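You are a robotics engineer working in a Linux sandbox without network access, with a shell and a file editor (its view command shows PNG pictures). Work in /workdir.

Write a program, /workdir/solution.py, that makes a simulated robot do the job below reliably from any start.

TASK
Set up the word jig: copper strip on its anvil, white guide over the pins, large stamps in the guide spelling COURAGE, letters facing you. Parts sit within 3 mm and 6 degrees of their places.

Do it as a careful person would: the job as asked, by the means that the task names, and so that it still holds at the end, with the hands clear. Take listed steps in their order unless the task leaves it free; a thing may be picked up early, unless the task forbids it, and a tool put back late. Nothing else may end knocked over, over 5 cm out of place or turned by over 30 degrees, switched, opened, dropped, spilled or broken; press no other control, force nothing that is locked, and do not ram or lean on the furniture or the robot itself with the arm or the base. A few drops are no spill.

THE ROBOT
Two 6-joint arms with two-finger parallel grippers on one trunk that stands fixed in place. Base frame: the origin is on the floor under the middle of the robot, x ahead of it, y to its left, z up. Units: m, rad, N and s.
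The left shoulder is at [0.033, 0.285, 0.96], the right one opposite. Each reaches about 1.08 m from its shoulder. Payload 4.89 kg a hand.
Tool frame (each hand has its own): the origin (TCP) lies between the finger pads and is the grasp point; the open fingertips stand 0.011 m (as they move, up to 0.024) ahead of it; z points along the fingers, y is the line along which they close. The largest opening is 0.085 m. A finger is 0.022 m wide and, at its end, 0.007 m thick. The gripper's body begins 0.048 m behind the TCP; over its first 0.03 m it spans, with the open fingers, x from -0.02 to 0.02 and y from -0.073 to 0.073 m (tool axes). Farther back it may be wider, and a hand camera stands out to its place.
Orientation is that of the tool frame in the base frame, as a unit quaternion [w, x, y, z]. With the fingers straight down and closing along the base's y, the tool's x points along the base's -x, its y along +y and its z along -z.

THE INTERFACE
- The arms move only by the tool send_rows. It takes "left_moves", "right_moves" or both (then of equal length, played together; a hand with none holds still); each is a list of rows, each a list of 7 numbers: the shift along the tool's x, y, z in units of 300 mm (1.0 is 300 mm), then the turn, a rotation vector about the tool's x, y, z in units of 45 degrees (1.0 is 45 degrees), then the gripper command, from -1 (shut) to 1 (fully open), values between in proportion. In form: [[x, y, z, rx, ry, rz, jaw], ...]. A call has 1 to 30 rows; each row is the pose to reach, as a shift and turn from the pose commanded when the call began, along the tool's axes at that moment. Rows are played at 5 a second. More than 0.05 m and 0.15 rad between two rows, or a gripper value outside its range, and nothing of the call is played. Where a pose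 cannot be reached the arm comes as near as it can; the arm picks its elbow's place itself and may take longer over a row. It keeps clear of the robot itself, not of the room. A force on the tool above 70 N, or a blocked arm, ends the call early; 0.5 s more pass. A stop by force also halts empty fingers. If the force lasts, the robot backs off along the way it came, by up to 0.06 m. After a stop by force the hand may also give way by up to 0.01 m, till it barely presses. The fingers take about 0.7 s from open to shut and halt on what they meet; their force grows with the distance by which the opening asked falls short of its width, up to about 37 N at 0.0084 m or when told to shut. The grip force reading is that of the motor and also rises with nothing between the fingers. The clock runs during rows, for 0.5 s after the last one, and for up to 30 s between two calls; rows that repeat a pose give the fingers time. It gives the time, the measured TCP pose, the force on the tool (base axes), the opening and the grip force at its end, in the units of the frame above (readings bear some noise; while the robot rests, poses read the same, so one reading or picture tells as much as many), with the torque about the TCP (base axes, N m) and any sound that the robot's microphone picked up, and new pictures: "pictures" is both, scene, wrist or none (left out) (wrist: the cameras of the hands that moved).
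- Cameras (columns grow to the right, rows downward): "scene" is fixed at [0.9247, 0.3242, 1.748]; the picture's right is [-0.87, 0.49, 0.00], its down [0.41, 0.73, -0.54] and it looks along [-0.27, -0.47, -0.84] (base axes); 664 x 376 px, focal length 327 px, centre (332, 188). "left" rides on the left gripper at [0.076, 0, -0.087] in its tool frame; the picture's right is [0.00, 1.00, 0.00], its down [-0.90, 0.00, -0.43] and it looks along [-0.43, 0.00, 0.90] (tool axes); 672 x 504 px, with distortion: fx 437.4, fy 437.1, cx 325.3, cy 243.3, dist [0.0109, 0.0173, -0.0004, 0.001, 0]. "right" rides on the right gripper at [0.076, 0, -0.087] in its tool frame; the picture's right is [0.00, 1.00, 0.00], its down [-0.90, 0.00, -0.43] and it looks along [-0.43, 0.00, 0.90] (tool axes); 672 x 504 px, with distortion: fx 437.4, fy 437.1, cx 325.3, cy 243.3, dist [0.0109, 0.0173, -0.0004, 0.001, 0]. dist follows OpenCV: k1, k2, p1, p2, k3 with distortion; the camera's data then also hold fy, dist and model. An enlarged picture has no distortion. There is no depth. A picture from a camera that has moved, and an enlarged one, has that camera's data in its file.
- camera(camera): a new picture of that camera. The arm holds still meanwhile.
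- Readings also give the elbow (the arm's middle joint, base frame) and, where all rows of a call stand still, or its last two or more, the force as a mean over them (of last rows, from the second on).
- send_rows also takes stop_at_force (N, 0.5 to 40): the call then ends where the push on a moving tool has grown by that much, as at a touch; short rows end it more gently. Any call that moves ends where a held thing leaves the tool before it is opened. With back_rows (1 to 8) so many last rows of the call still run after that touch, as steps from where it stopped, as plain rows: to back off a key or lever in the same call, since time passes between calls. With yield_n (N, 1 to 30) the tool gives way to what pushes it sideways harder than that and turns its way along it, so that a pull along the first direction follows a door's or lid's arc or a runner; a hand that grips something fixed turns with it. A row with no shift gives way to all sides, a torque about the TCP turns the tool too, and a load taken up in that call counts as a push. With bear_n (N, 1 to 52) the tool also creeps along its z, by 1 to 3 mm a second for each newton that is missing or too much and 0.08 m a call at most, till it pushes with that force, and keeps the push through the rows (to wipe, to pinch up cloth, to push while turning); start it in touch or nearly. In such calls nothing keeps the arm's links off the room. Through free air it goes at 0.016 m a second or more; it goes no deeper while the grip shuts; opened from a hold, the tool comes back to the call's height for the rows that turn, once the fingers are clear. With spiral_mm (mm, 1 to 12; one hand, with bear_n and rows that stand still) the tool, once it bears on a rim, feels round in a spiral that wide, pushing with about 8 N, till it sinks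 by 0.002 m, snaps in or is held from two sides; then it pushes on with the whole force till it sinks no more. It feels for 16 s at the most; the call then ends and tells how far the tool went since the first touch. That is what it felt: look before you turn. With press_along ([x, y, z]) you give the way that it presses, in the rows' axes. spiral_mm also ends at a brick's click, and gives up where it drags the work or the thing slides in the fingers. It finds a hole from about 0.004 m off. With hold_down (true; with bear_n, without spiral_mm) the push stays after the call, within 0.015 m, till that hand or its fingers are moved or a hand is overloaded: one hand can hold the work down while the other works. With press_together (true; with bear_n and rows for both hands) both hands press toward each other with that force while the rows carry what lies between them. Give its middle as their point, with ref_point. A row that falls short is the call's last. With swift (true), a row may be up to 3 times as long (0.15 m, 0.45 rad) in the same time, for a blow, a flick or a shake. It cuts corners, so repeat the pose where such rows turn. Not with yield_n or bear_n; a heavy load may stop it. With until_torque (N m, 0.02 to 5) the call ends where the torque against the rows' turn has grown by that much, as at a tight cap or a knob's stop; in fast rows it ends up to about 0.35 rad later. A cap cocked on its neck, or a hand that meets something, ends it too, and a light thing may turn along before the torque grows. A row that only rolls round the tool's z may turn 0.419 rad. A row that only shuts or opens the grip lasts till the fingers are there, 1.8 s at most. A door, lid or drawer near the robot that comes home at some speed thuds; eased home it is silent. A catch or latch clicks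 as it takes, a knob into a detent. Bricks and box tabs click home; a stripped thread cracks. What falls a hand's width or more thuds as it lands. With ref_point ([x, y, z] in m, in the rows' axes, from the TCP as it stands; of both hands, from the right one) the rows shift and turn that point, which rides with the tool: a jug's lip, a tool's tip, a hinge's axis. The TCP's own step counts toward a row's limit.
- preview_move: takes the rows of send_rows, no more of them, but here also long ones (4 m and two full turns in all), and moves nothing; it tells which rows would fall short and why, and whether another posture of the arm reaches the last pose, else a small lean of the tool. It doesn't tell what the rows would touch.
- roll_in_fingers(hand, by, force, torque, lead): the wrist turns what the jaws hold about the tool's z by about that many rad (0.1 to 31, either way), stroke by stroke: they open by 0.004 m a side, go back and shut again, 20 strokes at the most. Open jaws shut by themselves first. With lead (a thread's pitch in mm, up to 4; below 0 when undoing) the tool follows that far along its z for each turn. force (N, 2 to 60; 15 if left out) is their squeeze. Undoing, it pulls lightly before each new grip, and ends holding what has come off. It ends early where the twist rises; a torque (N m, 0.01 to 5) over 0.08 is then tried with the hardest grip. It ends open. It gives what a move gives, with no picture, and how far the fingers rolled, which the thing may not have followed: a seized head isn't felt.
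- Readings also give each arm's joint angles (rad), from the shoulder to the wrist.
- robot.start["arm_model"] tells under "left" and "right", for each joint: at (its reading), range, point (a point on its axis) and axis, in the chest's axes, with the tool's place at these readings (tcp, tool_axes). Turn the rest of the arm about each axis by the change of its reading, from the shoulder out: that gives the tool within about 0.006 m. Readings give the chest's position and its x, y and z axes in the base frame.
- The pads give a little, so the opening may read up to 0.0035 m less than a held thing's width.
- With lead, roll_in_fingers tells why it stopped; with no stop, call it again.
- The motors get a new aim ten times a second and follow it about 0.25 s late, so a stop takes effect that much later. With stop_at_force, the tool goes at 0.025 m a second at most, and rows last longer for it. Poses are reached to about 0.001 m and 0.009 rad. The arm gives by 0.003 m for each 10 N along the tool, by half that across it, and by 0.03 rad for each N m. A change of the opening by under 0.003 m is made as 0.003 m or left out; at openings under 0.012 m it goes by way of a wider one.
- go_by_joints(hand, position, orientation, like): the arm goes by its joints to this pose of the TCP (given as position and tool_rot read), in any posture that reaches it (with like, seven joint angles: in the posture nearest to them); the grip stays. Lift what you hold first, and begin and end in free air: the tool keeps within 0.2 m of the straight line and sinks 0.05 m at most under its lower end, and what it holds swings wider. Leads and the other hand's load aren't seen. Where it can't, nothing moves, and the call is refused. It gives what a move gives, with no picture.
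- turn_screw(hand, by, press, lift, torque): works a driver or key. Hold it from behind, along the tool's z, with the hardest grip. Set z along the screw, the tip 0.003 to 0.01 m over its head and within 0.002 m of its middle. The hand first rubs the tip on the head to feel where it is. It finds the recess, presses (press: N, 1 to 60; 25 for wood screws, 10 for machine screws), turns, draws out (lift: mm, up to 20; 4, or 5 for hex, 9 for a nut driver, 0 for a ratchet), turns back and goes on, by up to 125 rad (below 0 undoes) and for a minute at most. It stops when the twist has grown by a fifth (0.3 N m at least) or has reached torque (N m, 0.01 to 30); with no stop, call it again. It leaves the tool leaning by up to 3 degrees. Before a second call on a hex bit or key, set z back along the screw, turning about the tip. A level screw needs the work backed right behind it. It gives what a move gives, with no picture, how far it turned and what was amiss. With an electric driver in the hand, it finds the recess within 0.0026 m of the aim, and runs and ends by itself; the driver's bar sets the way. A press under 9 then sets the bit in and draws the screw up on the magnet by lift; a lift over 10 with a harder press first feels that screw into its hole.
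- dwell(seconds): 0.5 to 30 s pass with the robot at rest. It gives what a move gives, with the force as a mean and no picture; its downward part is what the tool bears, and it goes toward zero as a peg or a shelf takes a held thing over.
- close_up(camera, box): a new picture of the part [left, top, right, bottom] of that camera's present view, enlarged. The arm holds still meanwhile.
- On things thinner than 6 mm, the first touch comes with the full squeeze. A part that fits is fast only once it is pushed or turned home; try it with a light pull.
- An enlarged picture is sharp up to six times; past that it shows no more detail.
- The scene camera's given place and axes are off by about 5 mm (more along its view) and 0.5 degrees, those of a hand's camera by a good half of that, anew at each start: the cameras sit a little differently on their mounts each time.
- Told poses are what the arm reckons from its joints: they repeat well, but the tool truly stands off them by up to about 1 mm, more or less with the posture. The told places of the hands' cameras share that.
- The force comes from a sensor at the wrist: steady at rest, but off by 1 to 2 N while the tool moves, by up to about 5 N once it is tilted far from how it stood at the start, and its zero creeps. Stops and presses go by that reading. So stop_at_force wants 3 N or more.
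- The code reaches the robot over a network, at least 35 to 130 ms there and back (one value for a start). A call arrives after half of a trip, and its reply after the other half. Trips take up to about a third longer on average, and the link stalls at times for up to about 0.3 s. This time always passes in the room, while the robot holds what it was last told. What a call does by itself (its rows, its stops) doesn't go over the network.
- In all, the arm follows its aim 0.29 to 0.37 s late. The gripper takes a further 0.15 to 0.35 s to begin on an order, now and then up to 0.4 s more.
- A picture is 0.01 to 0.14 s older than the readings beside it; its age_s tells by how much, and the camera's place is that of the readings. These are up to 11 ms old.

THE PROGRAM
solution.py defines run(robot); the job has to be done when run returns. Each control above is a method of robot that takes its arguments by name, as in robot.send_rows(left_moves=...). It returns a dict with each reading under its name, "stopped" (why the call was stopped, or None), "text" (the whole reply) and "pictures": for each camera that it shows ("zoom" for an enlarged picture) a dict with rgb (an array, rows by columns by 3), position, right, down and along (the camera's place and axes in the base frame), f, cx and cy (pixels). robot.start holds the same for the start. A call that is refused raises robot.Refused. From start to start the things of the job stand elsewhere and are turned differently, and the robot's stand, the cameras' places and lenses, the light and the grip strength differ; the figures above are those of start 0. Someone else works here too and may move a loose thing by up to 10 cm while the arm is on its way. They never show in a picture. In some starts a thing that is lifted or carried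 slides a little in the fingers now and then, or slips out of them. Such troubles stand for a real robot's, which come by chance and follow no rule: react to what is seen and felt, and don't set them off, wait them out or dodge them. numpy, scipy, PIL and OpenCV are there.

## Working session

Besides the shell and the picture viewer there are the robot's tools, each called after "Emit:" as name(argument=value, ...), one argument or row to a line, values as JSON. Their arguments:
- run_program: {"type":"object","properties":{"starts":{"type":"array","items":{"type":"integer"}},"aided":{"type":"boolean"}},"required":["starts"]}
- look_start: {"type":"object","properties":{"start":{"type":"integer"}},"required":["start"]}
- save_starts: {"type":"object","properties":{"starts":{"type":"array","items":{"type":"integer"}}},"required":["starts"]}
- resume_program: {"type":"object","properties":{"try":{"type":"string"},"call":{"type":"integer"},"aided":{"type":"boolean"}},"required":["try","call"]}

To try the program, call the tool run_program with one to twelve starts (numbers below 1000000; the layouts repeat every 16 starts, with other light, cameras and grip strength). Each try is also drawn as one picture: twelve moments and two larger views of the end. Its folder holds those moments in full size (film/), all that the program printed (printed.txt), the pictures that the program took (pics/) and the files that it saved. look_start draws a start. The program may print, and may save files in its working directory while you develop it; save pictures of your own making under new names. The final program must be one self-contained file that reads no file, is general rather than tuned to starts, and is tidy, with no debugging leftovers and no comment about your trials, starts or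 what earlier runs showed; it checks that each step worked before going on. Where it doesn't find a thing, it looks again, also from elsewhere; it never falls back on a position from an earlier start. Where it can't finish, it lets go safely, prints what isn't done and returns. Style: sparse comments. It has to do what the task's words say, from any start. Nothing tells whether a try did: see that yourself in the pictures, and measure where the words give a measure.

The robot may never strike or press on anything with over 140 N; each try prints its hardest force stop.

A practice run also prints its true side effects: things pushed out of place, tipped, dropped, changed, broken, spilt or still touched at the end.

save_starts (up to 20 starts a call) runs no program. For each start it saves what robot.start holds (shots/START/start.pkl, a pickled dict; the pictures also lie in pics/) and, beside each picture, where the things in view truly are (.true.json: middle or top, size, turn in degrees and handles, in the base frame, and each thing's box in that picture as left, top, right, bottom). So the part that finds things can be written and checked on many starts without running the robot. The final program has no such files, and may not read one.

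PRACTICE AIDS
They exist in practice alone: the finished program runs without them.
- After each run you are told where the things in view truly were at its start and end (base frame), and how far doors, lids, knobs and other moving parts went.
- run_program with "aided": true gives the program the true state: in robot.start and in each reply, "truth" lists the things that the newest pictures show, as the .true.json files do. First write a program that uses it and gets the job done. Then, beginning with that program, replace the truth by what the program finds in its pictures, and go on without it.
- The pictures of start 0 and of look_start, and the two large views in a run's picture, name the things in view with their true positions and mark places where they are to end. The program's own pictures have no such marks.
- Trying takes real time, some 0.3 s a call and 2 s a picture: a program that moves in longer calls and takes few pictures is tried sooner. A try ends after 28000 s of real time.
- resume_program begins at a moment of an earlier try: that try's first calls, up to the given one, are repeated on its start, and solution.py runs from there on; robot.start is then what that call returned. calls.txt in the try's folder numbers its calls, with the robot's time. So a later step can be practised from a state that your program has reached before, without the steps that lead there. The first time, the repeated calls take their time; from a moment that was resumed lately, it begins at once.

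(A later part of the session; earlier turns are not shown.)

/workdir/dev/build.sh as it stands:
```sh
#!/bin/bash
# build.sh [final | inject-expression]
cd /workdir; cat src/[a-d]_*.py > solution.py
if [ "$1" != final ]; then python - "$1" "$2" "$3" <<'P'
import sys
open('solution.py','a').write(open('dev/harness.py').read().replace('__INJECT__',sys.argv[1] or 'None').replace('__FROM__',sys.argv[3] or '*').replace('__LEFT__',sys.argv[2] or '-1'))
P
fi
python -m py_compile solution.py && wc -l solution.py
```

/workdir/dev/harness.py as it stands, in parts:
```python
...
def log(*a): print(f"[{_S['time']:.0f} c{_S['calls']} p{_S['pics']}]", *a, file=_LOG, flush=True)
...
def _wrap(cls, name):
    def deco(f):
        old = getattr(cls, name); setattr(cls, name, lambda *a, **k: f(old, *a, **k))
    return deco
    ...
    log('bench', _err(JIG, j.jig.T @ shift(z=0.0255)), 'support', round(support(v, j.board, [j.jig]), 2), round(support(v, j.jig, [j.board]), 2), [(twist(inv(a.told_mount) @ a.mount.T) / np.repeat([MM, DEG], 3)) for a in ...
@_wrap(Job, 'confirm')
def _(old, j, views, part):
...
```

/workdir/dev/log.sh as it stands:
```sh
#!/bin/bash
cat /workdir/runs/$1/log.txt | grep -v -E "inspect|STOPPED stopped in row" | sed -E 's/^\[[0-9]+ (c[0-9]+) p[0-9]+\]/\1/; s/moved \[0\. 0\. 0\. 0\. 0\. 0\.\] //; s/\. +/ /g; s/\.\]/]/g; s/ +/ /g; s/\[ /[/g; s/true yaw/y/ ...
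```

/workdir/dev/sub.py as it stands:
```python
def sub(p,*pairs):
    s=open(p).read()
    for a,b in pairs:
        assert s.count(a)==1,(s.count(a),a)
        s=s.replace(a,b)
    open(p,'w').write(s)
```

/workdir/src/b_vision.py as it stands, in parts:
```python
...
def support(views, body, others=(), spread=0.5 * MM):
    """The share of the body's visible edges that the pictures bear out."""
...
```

```bash
cd /workdir && python - <<'E'
exec(open('dev/sub.py').read())
sub('dev/harness.py',
("""@_wrap(Job, 'confirm')""","""@_wrap(Job, 'fit_bench')
def _(old, j, views, rough):
    r = old(j, views, rough); s = support(views, j.board, [j.jig]), support(views, j.jig, [j.board])
    if not r: log('fit_bench', s)
    return r or j.robot.start['time'] > 0 and min(s) > 0.3
@_wrap(Job, 'confirm')"""))
E
dev/build.sh None 7 none; grep -h "bench.*support" runs/03[0-3]_*/log.txt | sed 's/.*support \([0-9.]* [0-9.]*\).*/\1/' | sort | tr '\n' ';'
```

```text
1669 solution.py
0.65 0.59;0.66 0.66;0.67 0.64;0.67 0.71;0.68 0.66;0.68 0.67;0.68 0.68;0.68 0.7;0.69 0.73;0.73 0.76;
```

Emit:
resume_program(
  try="034_start107",
  call=133,
  aided=true,
)

```text
start 107: the program ran to its end; ended at 521 s after 108 calls; force stops 0; side effects: none; picture: runs/039_start107/film.png
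truly, at the start (base frame, m): copper strip middle [0.79, -0.108, 0.822], turned -90.0 degrees; stamp guide middle [0.895, 0.1, 0.821], turned -90.0 degrees; large letter stamp middle [0.88, 0.324, 0.846], turned -90.0 degrees; large letter stamp middle [0.88, -0.092, 0.846], turned -90.0 degrees; large letter stamp middle [0.88, -0.156, 0.846], turned -90.0 degrees; large letter stamp middle [0.88, -0.124, 0.846], turned -90.0 degrees; large letter stamp middle [0.88, 0.356, 0.846], turned -90.0 degrees; large letter stamp middle [0.88, 0.26, 0.846], turned -90.0 degrees; large letter stamp middle [0.88, 0.292, 0.846], turned -90.0 degrees
truly, at the end (base frame, m): copper strip middle [0.795, 0.101, 0.838], turned -90.0 degrees; stamp guide middle [0.795, 0.1, 0.857], turned 90.0 degrees; large letter stamp middle [0.88, 0.324, 0.846], turned -90.0 degrees; large letter stamp middle [0.88, -0.092, 0.846], turned -90.0 degrees; large letter stamp middle [0.88, -0.156, 0.846], turned -90.0 degrees; large letter stamp middle [0.88, -0.124, 0.846], turned -90.0 degrees; large letter stamp middle [0.88, 0.356, 0.846], turned -90.0 degrees; large letter stamp middle [0.88, 0.26, 0.846], turned -90.0 degrees; large letter stamp middle [0.88, 0.292, 0.846], turned -90.0 degrees; word jig middle [0.795, 0.1, 0.842], turned -90.0 degrees; blue work board middle [0.835, 0.1, 0.815], turned -90.0 degrees; spare letter stamp middle [0.88, -0.06, 0.846], turned -90.0 degrees; small letter stamp middle [1.02, 0.171, 0.803], turned -82.0 degrees; silverware drawer middle [0.905, 0.1, 0.674], slid to 0.0 (shut 0.0, open 0.33); small letter stamp middle [1.015, 0.203, 0.803], turned -96.0 degrees; heart stamp middle [1.045, 0.143, 0.803], turned -87.0 degrees
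truly, parts that move: silverware drawer slides from 0 (shut) to 330 (open) mm: 0 at the start, 0 to 0 on the way, 0 at the end; tool drawer slides from 0 (shut) to 330 (open) mm: 0 at the start, 0 to 0 on the way, 0 at the end; silver blank length turns from 0 (shut) to 75 (open) degrees: 0 at the start, 0 to 0 on the way, 0 at the end
enough
```

```bash
cd /workdir && dev/log.sh 039_start107 | cut -c1-240 | head -70
```

```text
c21 bench [795 101 840] r[0 -0 -0] err[0.2 0.7 -1.6] y -90.0 tilt 0 support 0.66 0.4 [array([0.2, 2.9, -0.7, -0.1, -0.2, 0.3]), array([-1 , 0.1, 0.1, 0.3, 0.3, -0.3])]
c21 candidates guide 0.53@2 0.38@46 0.26@26 0.17@99
c29 examine guide True fit0.92 from [825 101 845] to [825 101 844] r[126 -23 88] err[0.7 1 -1.7] y 61.0 tilt 72 axis [-47 -86 18]
c29 candidates strip 0.65@44 0.60@3 0.36@227 0.16@36
c36 examine strip False fit0.85 from [772 133 822] to [770 118 818] r[1 36 1] err[-25.1 18 -19.7] y -90.0 tilt 0 axis [-0 100 2]
c43 examine strip True fit0.89 from [795 101 836] to [796 103 835] r[-0 1 0] err[0.6 2.9 -3.2] y -90.0 tilt 0 axis [-0 100 -1]
c65 plan guide none 2.3s
c65 plan guide right cost 2.6 open 42 depth 7 z [-6 43 -90] cam [-58 -75 -31] tip [13.5 -17.4 0 ] goal [912 101 829] 2.6s
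c72 confirm guide True n122 s0.84>0.84 [825 101 844] r[126 -23 88] err[0.7 1 -1.7] y 61.0 tilt 72
c79 held guide jig92/0.83 s0.64 w24.0 moved [-0.6 -1.8 -0.1 -0 0 -0.4] [826 103 896] r[110 -29 110] err[0.5 2.5 -1.8] y 60.0 tilt 90
c82 held guide jig80/0.87 s0.74 w24.0 moved [-3.1 1.5 0.1 -0.2 -0 2.1] [854 99 915] r[-64 2 -166] err[1.1 1.1 -2.4] y 91.0 tilt 138
c87 confirm guide True n279 s0.65>0.80 moved [0.1 0.4 0.5 -0.1 0.4 -0.2] [900 100 819] r[-1 -0 180] err[0.2 0.3 -1.6] y 90.0 tilt 180
c87 plan guide left cost 0.6 open 48 depth 18 z [0 -34 -94] cam [1 94 -34] tip [0 0 -2.2] goal [795 101 855] 0.5s
c94 confirm guide True n260 s0.72>0.79 moved [0.1 -0.3 0.1 0.1 -1.3 -0.3] [900 101 819] r[1 -0 180] err[0.1 0.6 -1.5] y 90.0 tilt 180
c101 held guide jig82/0.56 s0.78 w30.0 moved [-0 0.5 -0.2 0.3 -0.1 0.2] [901 99 828] r[0 1 180] err[1 0.3 -1.4] y 90.0 tilt 179
c103 held guide jig111/0.66 s0.78 w30.0 moved [0 0.1 -0.1 0 -0.1 -0 ] [852 101 896] r[1 -0 180] err[-0 -0.5 -1.2] y 90.0 tilt 179
c103 confirm strip True n149 s0.38>0.87 moved [-0.1 -0.6 1.6 -0.1 0.6 0.2] [795 102 836] r[-0 1 0] err[0.5 1.4 -1.6] y -90.0 tilt 0
c105 felt 8 short by [0.3 -0.7 3.8]
c108 confirm guide True n252 s0.78>0.78 [795 101 855] r[-0 -0 180] err[0.2 0.7 -2.1] y 90.0 tilt 180
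[520 c108] >>> enough
c108 end 244s real, cpu 58
```

```bash
cd /workdir && sed -n 1,120p src/a_geometry.py
```

```text
"""Sets up the word jig: strip on the anvil, guide over the pins, stamps spelling the word."""
import contextlib
import copy
import functools
import itertools
from collections import namedtuple

import cv2
import numpy as np
from scipy.spatial.transform import Rotation

WORD = "COURAGE"
MM = 0.001
DEG = np.pi / 180
X, Y, Z = np.eye(3)
TABLE_HEIGHT = 0.8


class Trouble(Exception):
    """A step did not work."""


# ---------------------------------------------------------------- poses, as 4 x 4 matrices

def pose(position=(0, 0, 0), rotation=np.eye(3)):
    T = np.eye(4)
    T[:3, :3], T[:3, 3] = rotation, position
    return T


def shift(x=0.0, y=0.0, z=0.0):
    return pose((x, y, z))


def turn(vector):
    return pose(rotation=cv2.Rodrigues(np.asarray(vector, float))[0])


def inv(T):
    return pose(-T[:3, :3].T @ T[:3, 3], T[:3, :3].T)


def apply(T, points):
    return points @ T[:3, :3].T + T[:3, 3]


def twist(T):
    return np.r_[T[:3, 3], Rotation.from_matrix(T[:3, :3]).as_rotvec()]


def untwist(step):
    return shift(*step[:3]) @ turn(step[3:])


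def gap(A, B):
    """Distance and angle between two poses."""
    step = twist(inv(A) @ B)
    return np.linalg.norm(step[:3]), np.linalg.norm(step[3:])


def unit(v):
    return v / np.linalg.norm(v, axis=-1, keepdims=True)


def levelled(T):
    """The pose with the axis that is nearest to upright made upright."""
    up = T[:3, np.abs(T[2, :3]).argmax()]
    return pose(T[:3, 3], turn(np.cross(up * np.sign(up[2]), Z))[:3, :3] @ T[:3, :3])


CORNERS = np.array(list(itertools.product((-1, 1), repeat=3)))
QUARTERS = [turn(Z * k * np.pi / 2) for k in range(4)]


# ---------------------------------------------------------------- shapes of the things, in mm

def rectangle(x, y, z, hx, hy):
    return np.array([(x - hx, y - hy, z), (x + hx, y - hy, z), (x + hx, y + hy, z), (x - hx, y + hy, z)], float)


def circle(x, y, z, radius):
    return np.array([(x + radius * np.cos(a), y + radius * np.sin(a), z) for a in np.arange(0, 360, 30) * DEG])


class Shape:
    """Edges, to find a thing in a picture, and boxes, for what it hides and blocks."""

    def __init__(self, name, spacing, colour=None, rolls=(), lying=np.eye(4)):
        self.name, self.spacing = name, spacing
        self.rolls = rolls  # about its length, in degrees: first guesses at how it lies
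        self.lying = lying  # the turn that lays it flat along y
        self.colour = colour  # of r, g and b: greater on the thing than around it
        self.samples = np.zeros((0, 4, 3))  # point, direction, normals of the two faces
        self.boxes = np.zeros((0, 2, 3))  # centre, half size

    @property
    def half(self):
        return self.boxes[0, 1]

    def edge(self, a, b, face, other_face=None):
        a, b = np.asarray(a, float), np.asarray(b, float)
        count = max(1, round(np.linalg.norm(b - a) / self.spacing))
        faces = [face, face if other_face is None else other_face]
        rows = [[(a + (b - a) * (i + 0.5) / count) * MM, unit(b - a), *faces] for i in range(count)]
        self.samples = np.concatenate([self.samples, rows])

    def outline(self, ring):
        for a, b in zip(ring, np.roll(ring, -1, 0)):
            self.edge(a, b, Z)

    def loft(self, *rings):
        """A solid through rectangles that are given from the bottom up."""
        sides = [unit(np.cross(np.roll(low, -1, 0) - low, high - low)) for low, high in zip(rings, rings[1:])]
        faces = [[-Z] * 4, *sides, [Z] * 4]
        for (k, ring), i in itertools.product(enumerate(rings), range(4)):
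            self.edge(ring[i], ring[(i + 1) % 4], faces[k][i], faces[k + 1][i])
            if k:
                self.edge(rings[k - 1][i], ring[i], faces[k][i], faces[k][i - 1])

    def box(self, x, y, z):
```

```bash
cd /workdir && cat src/b_vision.py
```

```text
# ---------------------------------------------------------------- seeing

EDGE_FLOOR = 0.012 ** 2
LEGIBLE = 0.78


def edge_field(rgb):
    """Relative contrast per pixel: two channels for twice its direction, one for its energy."""
    smooth = cv2.GaussianBlur(rgb, (0, 0), 0.9)
    scale = 1 / (8 * (cv2.GaussianBlur(rgb.mean(2), (0, 0), 4) + 40)[..., None])
    gx, gy = cv2.Sobel(smooth, -1, 1, 0) * scale, cv2.Sobel(smooth, -1, 0, 1) * scale
    a, b = (gx * gx - gy * gy).mean(2), (2 * gx * gy).mean(2)
    return np.dstack([a, b, np.hypot(a, b)])


class Frame:
    def __init__(self, T=np.eye(4)):
        self.T = T.copy()


class Body(Frame):
    """A thing whose pose is in the base frame or, while it is in a hand, in that hand's tool frame."""

    def __init__(self, shape, T=np.eye(4), in_hand=False):
        super().__init__(T)
        self.shape, self.in_hand, self.letter = shape, in_hand, None


class View(Frame):
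    """A picture. T is the tool's true pose and mount.T the camera's true place on the tool."""

    def __init__(self, picture, T, mount, hand=None):
        super().__init__(T)
        self.told, self.mount, self.hand = T, mount, hand
        self.f, self.centre = picture["f"], np.array([picture["cx"], picture["cy"]])
        self.rgb = np.asarray(picture["rgb"], np.float32)
        self.size = np.array(self.rgb.shape[1::-1])
        self.edges = np.dstack([edge_field(self.rgb), np.ones(self.rgb.shape[:2], np.float32)])
        self.edge_floor = max(EDGE_FLOOR, 6 * np.median(self.edges[..., 2]))

    def from_body(self, body):
        return inv(self.mount.T) @ (body.T if body.in_hand else inv(self.T) @ body.T)

    def project(self, points):
        return self.f * points[..., :2] / np.maximum(points[..., 2:], 1e-3) + self.centre

    def sample(self, image, pixels):
        pixels = np.asarray(pixels, np.float32)
        return cv2.remap(image, pixels.reshape(len(pixels), -1, 2), None, cv2.INTER_LINEAR)

    def without(self, bodies):
        """A copy in which the edges that these bodies account for don't count."""
        counts = np.ones(self.rgb.shape[:2], np.float32)
        for body in bodies:
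            samples = self.visible_edges(body, bodies)
            if len(samples):
                along = samples[:, 1] * 0.7 * body.shape.spacing * MM
                ends = apply(self.from_body(body), np.stack([samples[:, 0] - along, samples[:, 0] + along], 1))
                thickness = int(2.6 * MM * self.f / np.median(ends[..., 2])) + 1
                cv2.polylines(counts, np.int32(np.rint(self.project(ends))), False, 0, thickness)
        other = copy.copy(self)
        other.edges = np.dstack([self.edges[..., :3], counts])
        return other

    def covered_by(self, body):
        mask = np.zeros(self.rgb.shape[:2], np.uint8)
        for centre, half in body.shape.boxes:
            pixels = self.project(apply(self.from_body(body), centre + CORNERS * half))
            cv2.fillConvexPoly(mask, cv2.convexHull(np.int32(np.rint(pixels))), 1)
        return mask > 0

    def shows(self, points, blockers):
        """Which points, given in the camera's frame, are in the picture with nothing in front."""
        pixels = self.project(points)
        seen = (points[:, 2] > 0.02) & (pixels > 3).all(1) & (pixels < self.size - 4).all(1)
        for body in blockers:
            T = inv(self.from_body(body))
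            rays = (points @ T[:3, :3].T)[:, None] + 1e-12
            middle = (body.shape.boxes[:, 0] - T[:3, 3]) / rays
            reach = (body.shape.boxes[:, 1] - 0.4 * MM) / np.abs(rays)
            enter, leave = (middle - reach).max(2), (middle + reach).min(2)
            seen &= ~((0 < enter) & (enter < leave) & (enter < 1)).any(1)
        return seen

    def shows_roughly(self, grid, others, step):
        """The same for a grid of points, tried at every step-th one."""
        sizes = grid.shape[:-1]
        coarse = grid[np.ix_(*(np.minimum(np.arange(0, n, step) + step // 2, n - 1) for n in sizes))]
        seen = self.shows(coarse.reshape(-1, 3), {self.hand, *others} - {None}).reshape(coarse.shape[:-1])
        return seen[np.ix_(*(np.arange(n) // step for n in sizes))]

    def visible_edges(self, body, others):
        T = self.from_body(body)
        samples = np.concatenate([body.shape.samples, LETTER_EDGES[body.letter]]) if body.letter else body.shape.samples
        eye = unit(inv(T)[:3, 3] - samples[:, 0])
        samples = samples[(samples[:, 2:] * eye[:, None]).sum(2).max(1) > 0.05]
        blockers = {body, *others, self.hand} - {None, body if len(body.shape.boxes) == 1 else None}
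        return samples[self.shows(apply(T, samples[:, 0]), blockers)]

    def match_edges(self, T, samples, spread):
        """Per sample: the plane through the eye and its edge, the way to the picture's edge, and its weight."""
        points = apply(T, samples[:, 0])
        planes = unit(np.cross(points, samples[:, 1] @ T[:3, :3].T) + 1e-12)
        normals = unit(planes[:, :2])
        metres = points[:, 2] / self.f * np.linalg.norm(planes[:, :2], axis=1)
        width = np.maximum(spread / metres, 0.8)
        reach = int(min(2.5 * np.median(width) + 2, 45))
        steps = np.arange(-reach, reach + 1)
        field = self.sample(self.edges, self.project(points)[:, None] + steps[:, None] * normals[:, None])
        nx, ny = normals.T[..., None]
        energy = np.maximum((field[..., 0] * (nx * nx - ny * ny) + field[..., 1] * 2 * nx * ny
                             - 0.7 * field[..., 2]) / 0.3, 0)
        slope = np.sqrt(energy)
        before, here, after = slope[:, :-2], slope[:, 1:-1], slope[:, 2:]
        peak = (here > before) & (here >= after)
        offset = steps[1:-1] + peak * (after - before) / (2 * np.maximum(2 * here - before - after, 1e-9))
        strength = peak * field[:, 1:-1, 3] * here ** 2 / (here ** 2 + self.edge_floor)
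        odds = strength * np.exp(-0.5 * (offset / width[:, None]) ** 2)
        total = odds.sum(1) + 1e-9
        return planes, (odds * offset).sum(1) / total * metres, total / (total + 0.2), odds.max(1)


def looseness(mm, degrees):
    return np.r_[np.broadcast_to(mm, 3) * MM, np.broadcast_to(degrees, 3) * DEG] + 1e-7


def fit(views, bodies, free, others=(), spread=2 * MM, priors=None):
    """Moves the free frames ({frame: looseness}) till the bodies' edges lie on those of the pictures."""
    priors = {**{frame: frame.T for frame in free}, **(priors or {})}
    column = {frame: slice(6 * i, 6 * i + 6) for i, frame in enumerate(free)}
    stiffness = np.concatenate(list(free.values())) ** -2.0
    for width in np.geomspace(spread, 0.35 * MM, 3):
        pairs = [(view, body, view.visible_edges(body, [*bodies, *others]))
                 for view in views for body in bodies]
        pairs += [(view, view.hand, view.visible_edges(view.hand, [*bodies, *others]))
                  for view in views if view.mount in free]
        for _ in range(4):
            H = np.diag(stiffness)
            g = stiffness * np.concatenate([twist(inv(frame.T) @ priors[frame]) for frame in free])
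            for view, body, samples in pairs:
                if not len(samples):
                    continue
                T = view.from_body(body)
                planes, error, weight, _ = view.match_edges(T, samples, width)
                points = apply(T, samples[:, 0])
                chain = [(body, inv(T), 1), (view.mount, np.eye(4), -1)]
                chain += [] if body.in_hand else [(view, view.mount.T, -1)]
                J = np.zeros((len(samples), len(g)))
                for frame, into, sign in chain:
                    if frame in free:
                        normal = planes @ into[:3, :3].T
                        J[:, column[frame]] = sign * np.c_[normal, np.cross(apply(into, points), normal)]
                weight = weight / (0.8 * MM) ** 2
                H += J.T @ (J * weight[:, None])
                g += J.T @ (error * weight)
            step = np.linalg.solve(H, g)
            for frame in free:
                frame.T = frame.T @ untwist(1.3 * step[column[frame]])


def support(views, body, others=(), spread=0.5 * MM):
    """The share of the body's visible edges that the pictures bear out."""
    found, expected = 0, 10
    for view in views:
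        samples, T = view.visible_edges(body, others), view.from_body(body)
        if len(samples):
            found += view.match_edges(T, samples, spread)[3].sum()
            expected += np.maximum(view.sample(view.edges, view.project(apply(T, samples[:, 0])))[..., 3], 0.4).sum()
    return found / expected


def has_its_colour(views, body, others):
    """Whether the strip is redder than what lies beside it; the other parts are told by their edges."""
    if body.shape is not STRIP:
        return True
    grid = np.array([(x, y, 1) for x in (-0.5, 0.5, -1.7, 1.7) for y in np.linspace(-0.9, 0.9, 30)]) * body.shape.half
    on, beside = [[0]], [[0]]
    for view in views:
        points = apply(view.from_body(body), grid)
        seen = view.shows(points, {view.hand, *others} - {None})
        colour = body.shape.colour(*view.sample(view.rgb, view.project(points))[:, 0].T + 10)
        on.append(colour[:60][seen[:60]])
        beside.append(colour[60:][seen[60:]])
    return np.median(np.concatenate(on)) > 1.3 * np.median(np.concatenate(beside))


def search_flat(views, shape, rest, height, middle, span, cell, others=(), odds=lambda points: 1):
    """Likely poses of a thing that lies like `rest` with its top at `height`, best first."""
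    half = np.abs(rest[:3, :3]) @ shape.half
    xs, ys = (np.arange(-s - half.max(), s + half.max(), cell) + m for m, s in zip(middle, span))
    grid = np.dstack([*np.meshgrid(xs, ys), np.full((len(ys), len(xs)), height)])
    maps = np.zeros((len(ys), len(xs), 4), np.float32)
    for view in views:
        points = apply(inv(view.T @ view.mount.T), grid)
        seen = view.shows_roughly(points, others, 4)
        rgb = view.sample(view.rgb, view.project(points))
        edges = edge_field(rgb)
        edges = edges[..., :2] / (edges[..., 2:] + 4 * EDGE_FLOOR)
        maps += np.dstack([edges, shape.colour(*np.moveaxis(rgb + 10, 2, 0)), seen]) * seen[..., None]
    seen = np.minimum(maps[..., 3], 1)
    a, b, colour = (cv2.GaussianBlur(maps[..., i] / np.maximum(maps[..., 3], 1), (0, 0), 0.8) for i in range(3))

    reach = int(np.hypot(*half[:2]) / cell) + 8
    plane = np.dstack(np.meshgrid(*[np.arange(-reach, reach + 1) * cell] * 2))
    top = shape.samples @ rest[:3, :3].T
    top = top[(top[:, 2:, 2].max(1) > 0.9) & (np.abs(top[:, 0, 2] - half[2]) < 3 * MM)]
    best, best_yaw = np.zeros(seen.shape), np.zeros(seen.shape)
    for yaw in np.arange(-90, 90, 3) * DEG:
        spin = turn(Z * yaw)[:2, :2]
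        outside = (np.abs(plane @ spin) - half[:2]).max(2)
        means = []
        for area in (outside < 0, (outside > cell) & (outside < 6 * cell)):
            kernel = np.float32(area / area.sum())
            means.append(correlate(colour, kernel) / np.maximum(correlate(seen, kernel), 0.01))
        contrast = np.clip((means[0] - means[1]) / (means[0] + means[1] + 1e-6) / 0.3, -1, 1)
        columns, rows = np.round(top[:, 0, :2] @ spin.T / cell).astype(int).T + reach
        angle = 2 * (np.arctan2(top[:, 1, 1], top[:, 1, 0]) + yaw)
        lines = 0
        for field, part in ((a, np.cos(angle)), (b, np.sin(angle))):
            kernel = np.zeros(outside.shape, np.float32)
            np.add.at(kernel, (rows, columns), -part / len(top))
            lines = lines + correlate(field, kernel)
        score = np.maximum(lines, 0) * (0.5 + contrast)
        best, best_yaw = np.maximum(best, score), np.where(score > best, yaw, best_yaw)
    return [(score, shift(*grid[i] - Z * half[2]) @ turn(Z * best_yaw[i]) @ rest)
            for score, i in peaks(best * odds(grid), grid, half.max() / 2, 3)]


def search_tilted(views, shape, floor, middle, span, others, odds):
    """Likely poses of a long thing that may point any way, best first."""
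    length, width = 2 * np.sort(shape.half)[:0:-1]
    cell = width / 3
    axes = [np.arange(m - s, m + s, cell) for m, s in zip(middle, span)] + [np.arange(floor, floor + 0.15, cell)]
    grid = np.stack(np.meshgrid(*axes, indexing="ij"), -1)
    sums = np.zeros((*grid.shape[:3], 3), np.float32)
    for view in views:
        eye = view.T @ view.mount.T
        pixels = width * view.f * -eye[2, 2] / (eye[2, 3] - floor - 0.015)
        signs = np.maximum(ridge_map(view, pixels), steel_map(view, pixels, others) if shape is STAMP else 0)
        points = apply(inv(eye), grid)
        signs = view.sample(signs, view.project(points)).reshape(grid.shape[:3])
        sums += signs[..., None] ** (0, 1, 2) * view.shows_roughly(points, others, 2)[..., None]
    count, total, squares = np.moveaxis(sums, 3, 0)
    volume = np.sqrt(np.maximum(total ** 2 - squares, 0) / (count * (count - 1) + 1))  # pairs of views must agree
    room = grid[..., 2] - floor
    for body in others:
        local = apply(inv(body.T), grid)
        for centre, half in body.shape.boxes:
            room = np.minimum(room, (np.abs(local - centre) - half).max(3))
    volume[room < shape.half.min() - 3 * MM] = 0

    probes = np.r_[np.linspace(-0.42, 0.42, 9), -0.68, 0.68] * length / cell
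    reach = int(probes.max()) + 1
    padded, resting = np.pad(volume, reach), np.pad(room < width / 2 + 1.5 * cell, reach)
    aims = [turn(Z * yaw * DEG) @ turn(X * pitch * DEG) for pitch in (0, 10, 20, 32, 45, 58, 72, 89)
            for yaw in np.arange(0, 360 if pitch else 180, 8 / np.cos(pitch * DEG))]
    best, best_aim = np.zeros_like(volume), np.zeros(volume.shape, int)
    for index, aim in enumerate(aims):
        starts = np.round(probes[:, None] * aim[:3, 1]).astype(int) + reach
        *along, before, after = [tuple(slice(a, a + n) for a, n in zip(start, volume.shape)) for start in starts]
        score = sum(padded[at] for at in along) / len(along) - 0.2 * (padded[before] + padded[after])
        score *= resting[along[0]] | resting[along[4]]
        best_aim[score > best] = index
        best = np.maximum(best, score)
    return [(score, shift(*grid[i]) @ aims[best_aim[i]] @ shape.lying)
            for score, i in peaks(best * odds(grid), grid, length / 4, 10)]


def ridge_map(view, width):
    """How much each pixel looks like the middle between two sharp edges that many pixels apart."""
    a, b, energy, counts = np.moveaxis(view.edges, 2, 0)
    heading, slope = np.arctan2(b, a) / 2, np.sqrt(energy)
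    pixels, normals = np.dstack(np.meshgrid(*map(np.arange, view.size))), np.dstack([np.cos(heading), np.sin(heading)])
    beside = {step: view.sample(slope, pixels + step * normals) for step in (-3, -1, 1, 3)}
    sharpness = np.maximum(slope - (beside[-3] + beside[3]) / 2, 0) ** 2
    lines = (slope >= beside[-1]) * (slope > beside[1]) * counts * sharpness / (sharpness + view.edge_floor)
    plane = np.dstack(np.meshgrid(*[np.arange(-int(1.4 * width), int(1.4 * width) + 1)] * 2)) / width
    ridges = np.zeros_like(lines)
    for angle in np.arange(0, 180, 15) * DEG:
        across, along = np.moveaxis(plane @ turn(Z * angle)[:2, :2], 2, 0)
        parallel = np.float32(lines * np.clip((np.cos(2 * (heading - angle)) - 0.7) / 0.2, 0, 1))
        for apart in (0.55, 0.8):
            flanks = [correlate(parallel, np.float32((np.abs(across - offset) < 0.25) & (np.abs(along) < 0.8)))
                      for offset in (-apart, apart)]
            ridges = np.maximum(ridges, np.clip(np.minimum(*flanks) / (1.6 * width), 0, 1))
    return ridges


def steel_map(view, width, others):
    """How much each pixel looks like a dark bar that wide in front of the blue board or the white guide."""
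    behind = np.full(view.rgb.shape[:2], None)
    for body in sorted(others, key=lambda body: body.T[2, 3]):
        behind[view.covered_by(body)] = body.shape
    colour = np.log(cv2.GaussianBlur(view.rgb, (0, 0), 0.8) + 8)
    if (behind == BOARD).any():
        colour -= np.median(colour[behind == BOARD], 0)
    greyish = np.abs(colour[..., 0] - colour[..., 2] - 0.45) < 0.32
    steel = (colour.mean(2) < 0.3) & ((behind == GUIDE) | (behind == BOARD) & greyish)
    return np.clip(2 * cv2.GaussianBlur(np.float32(steel), (0, 0), width / 3) - 0.7, 0, 1)


def correlate(image, kernel):
    return cv2.filter2D(image, -1, kernel, borderType=cv2.BORDER_CONSTANT)


def peaks(scores, grid, apart, count):
    for _ in range(count):
        i = np.unravel_index(scores.argmax(), scores.shape)
        yield scores[i], i
        scores = np.where(np.linalg.norm(grid - grid[i], axis=-1) < apart, 0, scores)


def best_fit(views, body, guesses, loose, others, spread=3 * MM, prior=None):
    """Fits the body from several first guesses, leaves it at the best fit and tells its support."""
    results = []
    for guess in guesses:
        body.T = guess
        fit(views, [body], {body: loose}, others, spread, None if prior is None else {body: prior})
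        doubt = 0 if prior is None else 0.015 * np.linalg.norm(twist(inv(prior) @ body.T) / loose)
        results.append((support(views, body, others) - doubt, body.T))
    score, body.T = max(results, key=lambda result: result[0])
    return score


def locate(views, body, others, loose):
    """Fits a long thing whose roll, ends and place along its length are all uncertain."""
    axis = np.eye(3)[body.shape.half.argmax()]
    best_fit(views, body, [body.T @ turn(axis * roll * DEG) for roll in body.shape.rolls], loose, others)
    ends = [np.eye(4), turn(X * np.pi)] if body.shape is STAMP else [np.eye(4)]
    slid = [body.T @ shift(*axis * along * MM) @ end for along in np.arange(-38, 39, 2) for end in ends]
    obstacles = Obstacles(others)
    slid.sort(key=lambda T: (obstacles.overlap(body.shape, T) > 5 * MM)
              - support(views, Body(body.shape, T), others, 1.2 * MM))
    return best_fit(views, body, slid[:3], loose, others, 2 * MM)


TYPEFACE = """
.....+++++..... ............... ..++.......++.. ..++++++++..... ......+++...... ............... ..+++++++++++..
...+########... ....+#####+.... .+##+.....+##+. .##########+... .....+####..... ....++####+.... .+###########..
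..+##########.. ...#########... .+##+.....+##+. .###########+.. .....#####..... ...#########... .+##########+..
..###+...+###+. ..####+.+####.. .+##+.....+##+. .###+....+###.. .....#####+.... ..+###+++####.. .+###..........
.+###......##+. .+###.....###+. .+##+.....+##+. .###+.....###.. ....+##+###.... ..###.....+##.. .+###..........
.###+.......... .+##......+##+. .+##+.....+##+. .###+.....###.. ....###.+##.... .+##+.......... .+###..........
.###........... .###.......###. .+##+.....+##+. .+##+....+###.. ...+##+.+##+... .+##........... .+##########+..
.###........... .###.......###. .+##+.....+##+. .###########... ...+##...###... .###....#####+. .+##########+..
.###........... .###.......###. .+##+.....+##+. .+#########.... ...###+++###... .+##....######. .+###+++++++...
.###+.......... .+##+.....+##+. .+##+.....+##+. .+##+..+###.... ..+#########+.. .+##+.....+##+. .+###..........
.+###......##+. .+###.....###+. .+###.....###+. .+##+...+##+... ..###########.. ..###......###. .+###..........
..###+....###+. ..####+.+###+.. ..###+...+###.. .+##+....###+.. ..###.....###.. ..+###++++###+. .+###..........
..+##########.. ...#########... ..+#########+.. .+##+....+###.. .+##+.....+##+. ...#########+.. .+###########+.
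...+########... ....+#####+.... ...+#######+... .+##+.....###+. .###.......###. ....+#####+.... .+###########+.
.....+++++..... ............... .....++++...... ..++.......++.. ..+........+++. ............... ..+++++++++++..
""".split()


def glyph(letter):
    rows = TYPEFACE[WORD.index(letter)::len(WORD)]
    cells = np.pad(np.float32([[".+#".index(cell) for cell in row] for row in rows]), 1)
    return cv2.GaussianBlur(cv2.resize(cells, None, fx=2, fy=2), (0, 0), 0.8)


def letter_edges(letter):
    """The outline of a letter on a stamp's head, and the ends of the pale label on its front."""
    shape = Shape(letter, 1.5)
    for z in (20, 32):
        shape.edge((-5, -4.3, z), (-5, 4.3, z), -X)
    drawn = np.uint8(cv2.resize(glyph(letter), None, fx=5, fy=5) > 1)
    for contour in cv2.findContours(drawn, cv2.RETR_LIST, cv2.CHAIN_APPROX_NONE)[0]:
        columns, rows = ((len(drawn) - 1) / 2 - contour[::26, 0].T) / 20
        shape.outline(np.c_[rows, columns, np.full(len(rows), 37.5)])
    return shape.samples


GLYPHS = {(letter, k): np.rot90(glyph(letter), k).copy()
          for letter in WORD for k in range(2 if letter == "O" else 4)}
LETTER_EDGES = {letter: letter_edges(letter) for letter in WORD}


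def patch(view, body, others, middle, right, down, count):
    """Brightness of a square on a body's face and its size in pixels, or None if it isn't in plain view."""
    steps = (np.arange(count) - (count - 1) / 2) * 0.25 * MM
    T = view.from_body(body)
    points = apply(T, middle * MM + steps[None, :, None] * right + steps[:, None, None] * down)
    facing = unit(points.mean((0, 1))) @ T[:3, :3] @ np.cross(right, down)
    inner = points[count // 5:-count // 5:3, count // 5:-count // 5:3].reshape(-1, 3)
    if facing < 0.25 or view.shows(inner, {view.hand, *others} - {None, body}).mean() < 0.8:
        return None
    return view.sample(view.rgb, view.project(points)).mean(2), facing * np.ptp(steps) * view.f / T[2, 3]


def read_stamp(views, stamp, others):
    """Names the stamp and turns its frame to its letter; False if its head shows none of the word's."""
    tops = [patch(view, stamp, others, 37.5 * Z, -Y, -X, 44) for view in views]
    tops = [(image, pixels) for image, pixels in filter(None, tops) if pixels > 14]
    if not tops:
        return False
    images, pixels = zip(*tops)
    match = {key: np.average([cv2.matchTemplate(image, drawn, cv2.TM_CCOEFF_NORMED).max() for image in images],
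                             weights=np.square(pixels))
             for key, drawn in GLYPHS.items()}
    letter, k = max(match, key=match.get)
    if match[letter, k] < LEGIBLE:
        return False
    if letter == "O":
        k = max(range(4), key=lambda j: label_votes(views, stamp, others, j) + (j == 0) + match["O", j % 2])
    stamp.letter, stamp.T = letter, stamp.T @ QUARTERS[k]
    return True


def label_votes(views, stamp, others, k):
    """Evidence for the pale label, which marks the letter's front, on the stamp's k-th side."""
    out, across = -QUARTERS[k][:3, 0], -QUARTERS[k][:3, 1]
    votes = 0
    for view in views:
        label, shaft = (patch(view, stamp, others, 5 * out + z * Z, across, -Z, 28) for z in (26, 12))
        if label and shaft:
            votes += label[1] * (1 if np.percentile(label[0], 70) > 1.8 * np.percentile(shaft[0], 70) else -1)
    return votes
```

```bash
cd /workdir && dev/build.sh final && awk 'length>120{print FILENAME": "FNR}' solution.py; python -m pyflakes solution.py 2>&1 | head; cp solution.py tmp/solution_040.py; rm -rf tmp/src_040; cp -r src tmp/src_040
```

```text
1483 solution.py
python3.13: No module named pyflakes
```

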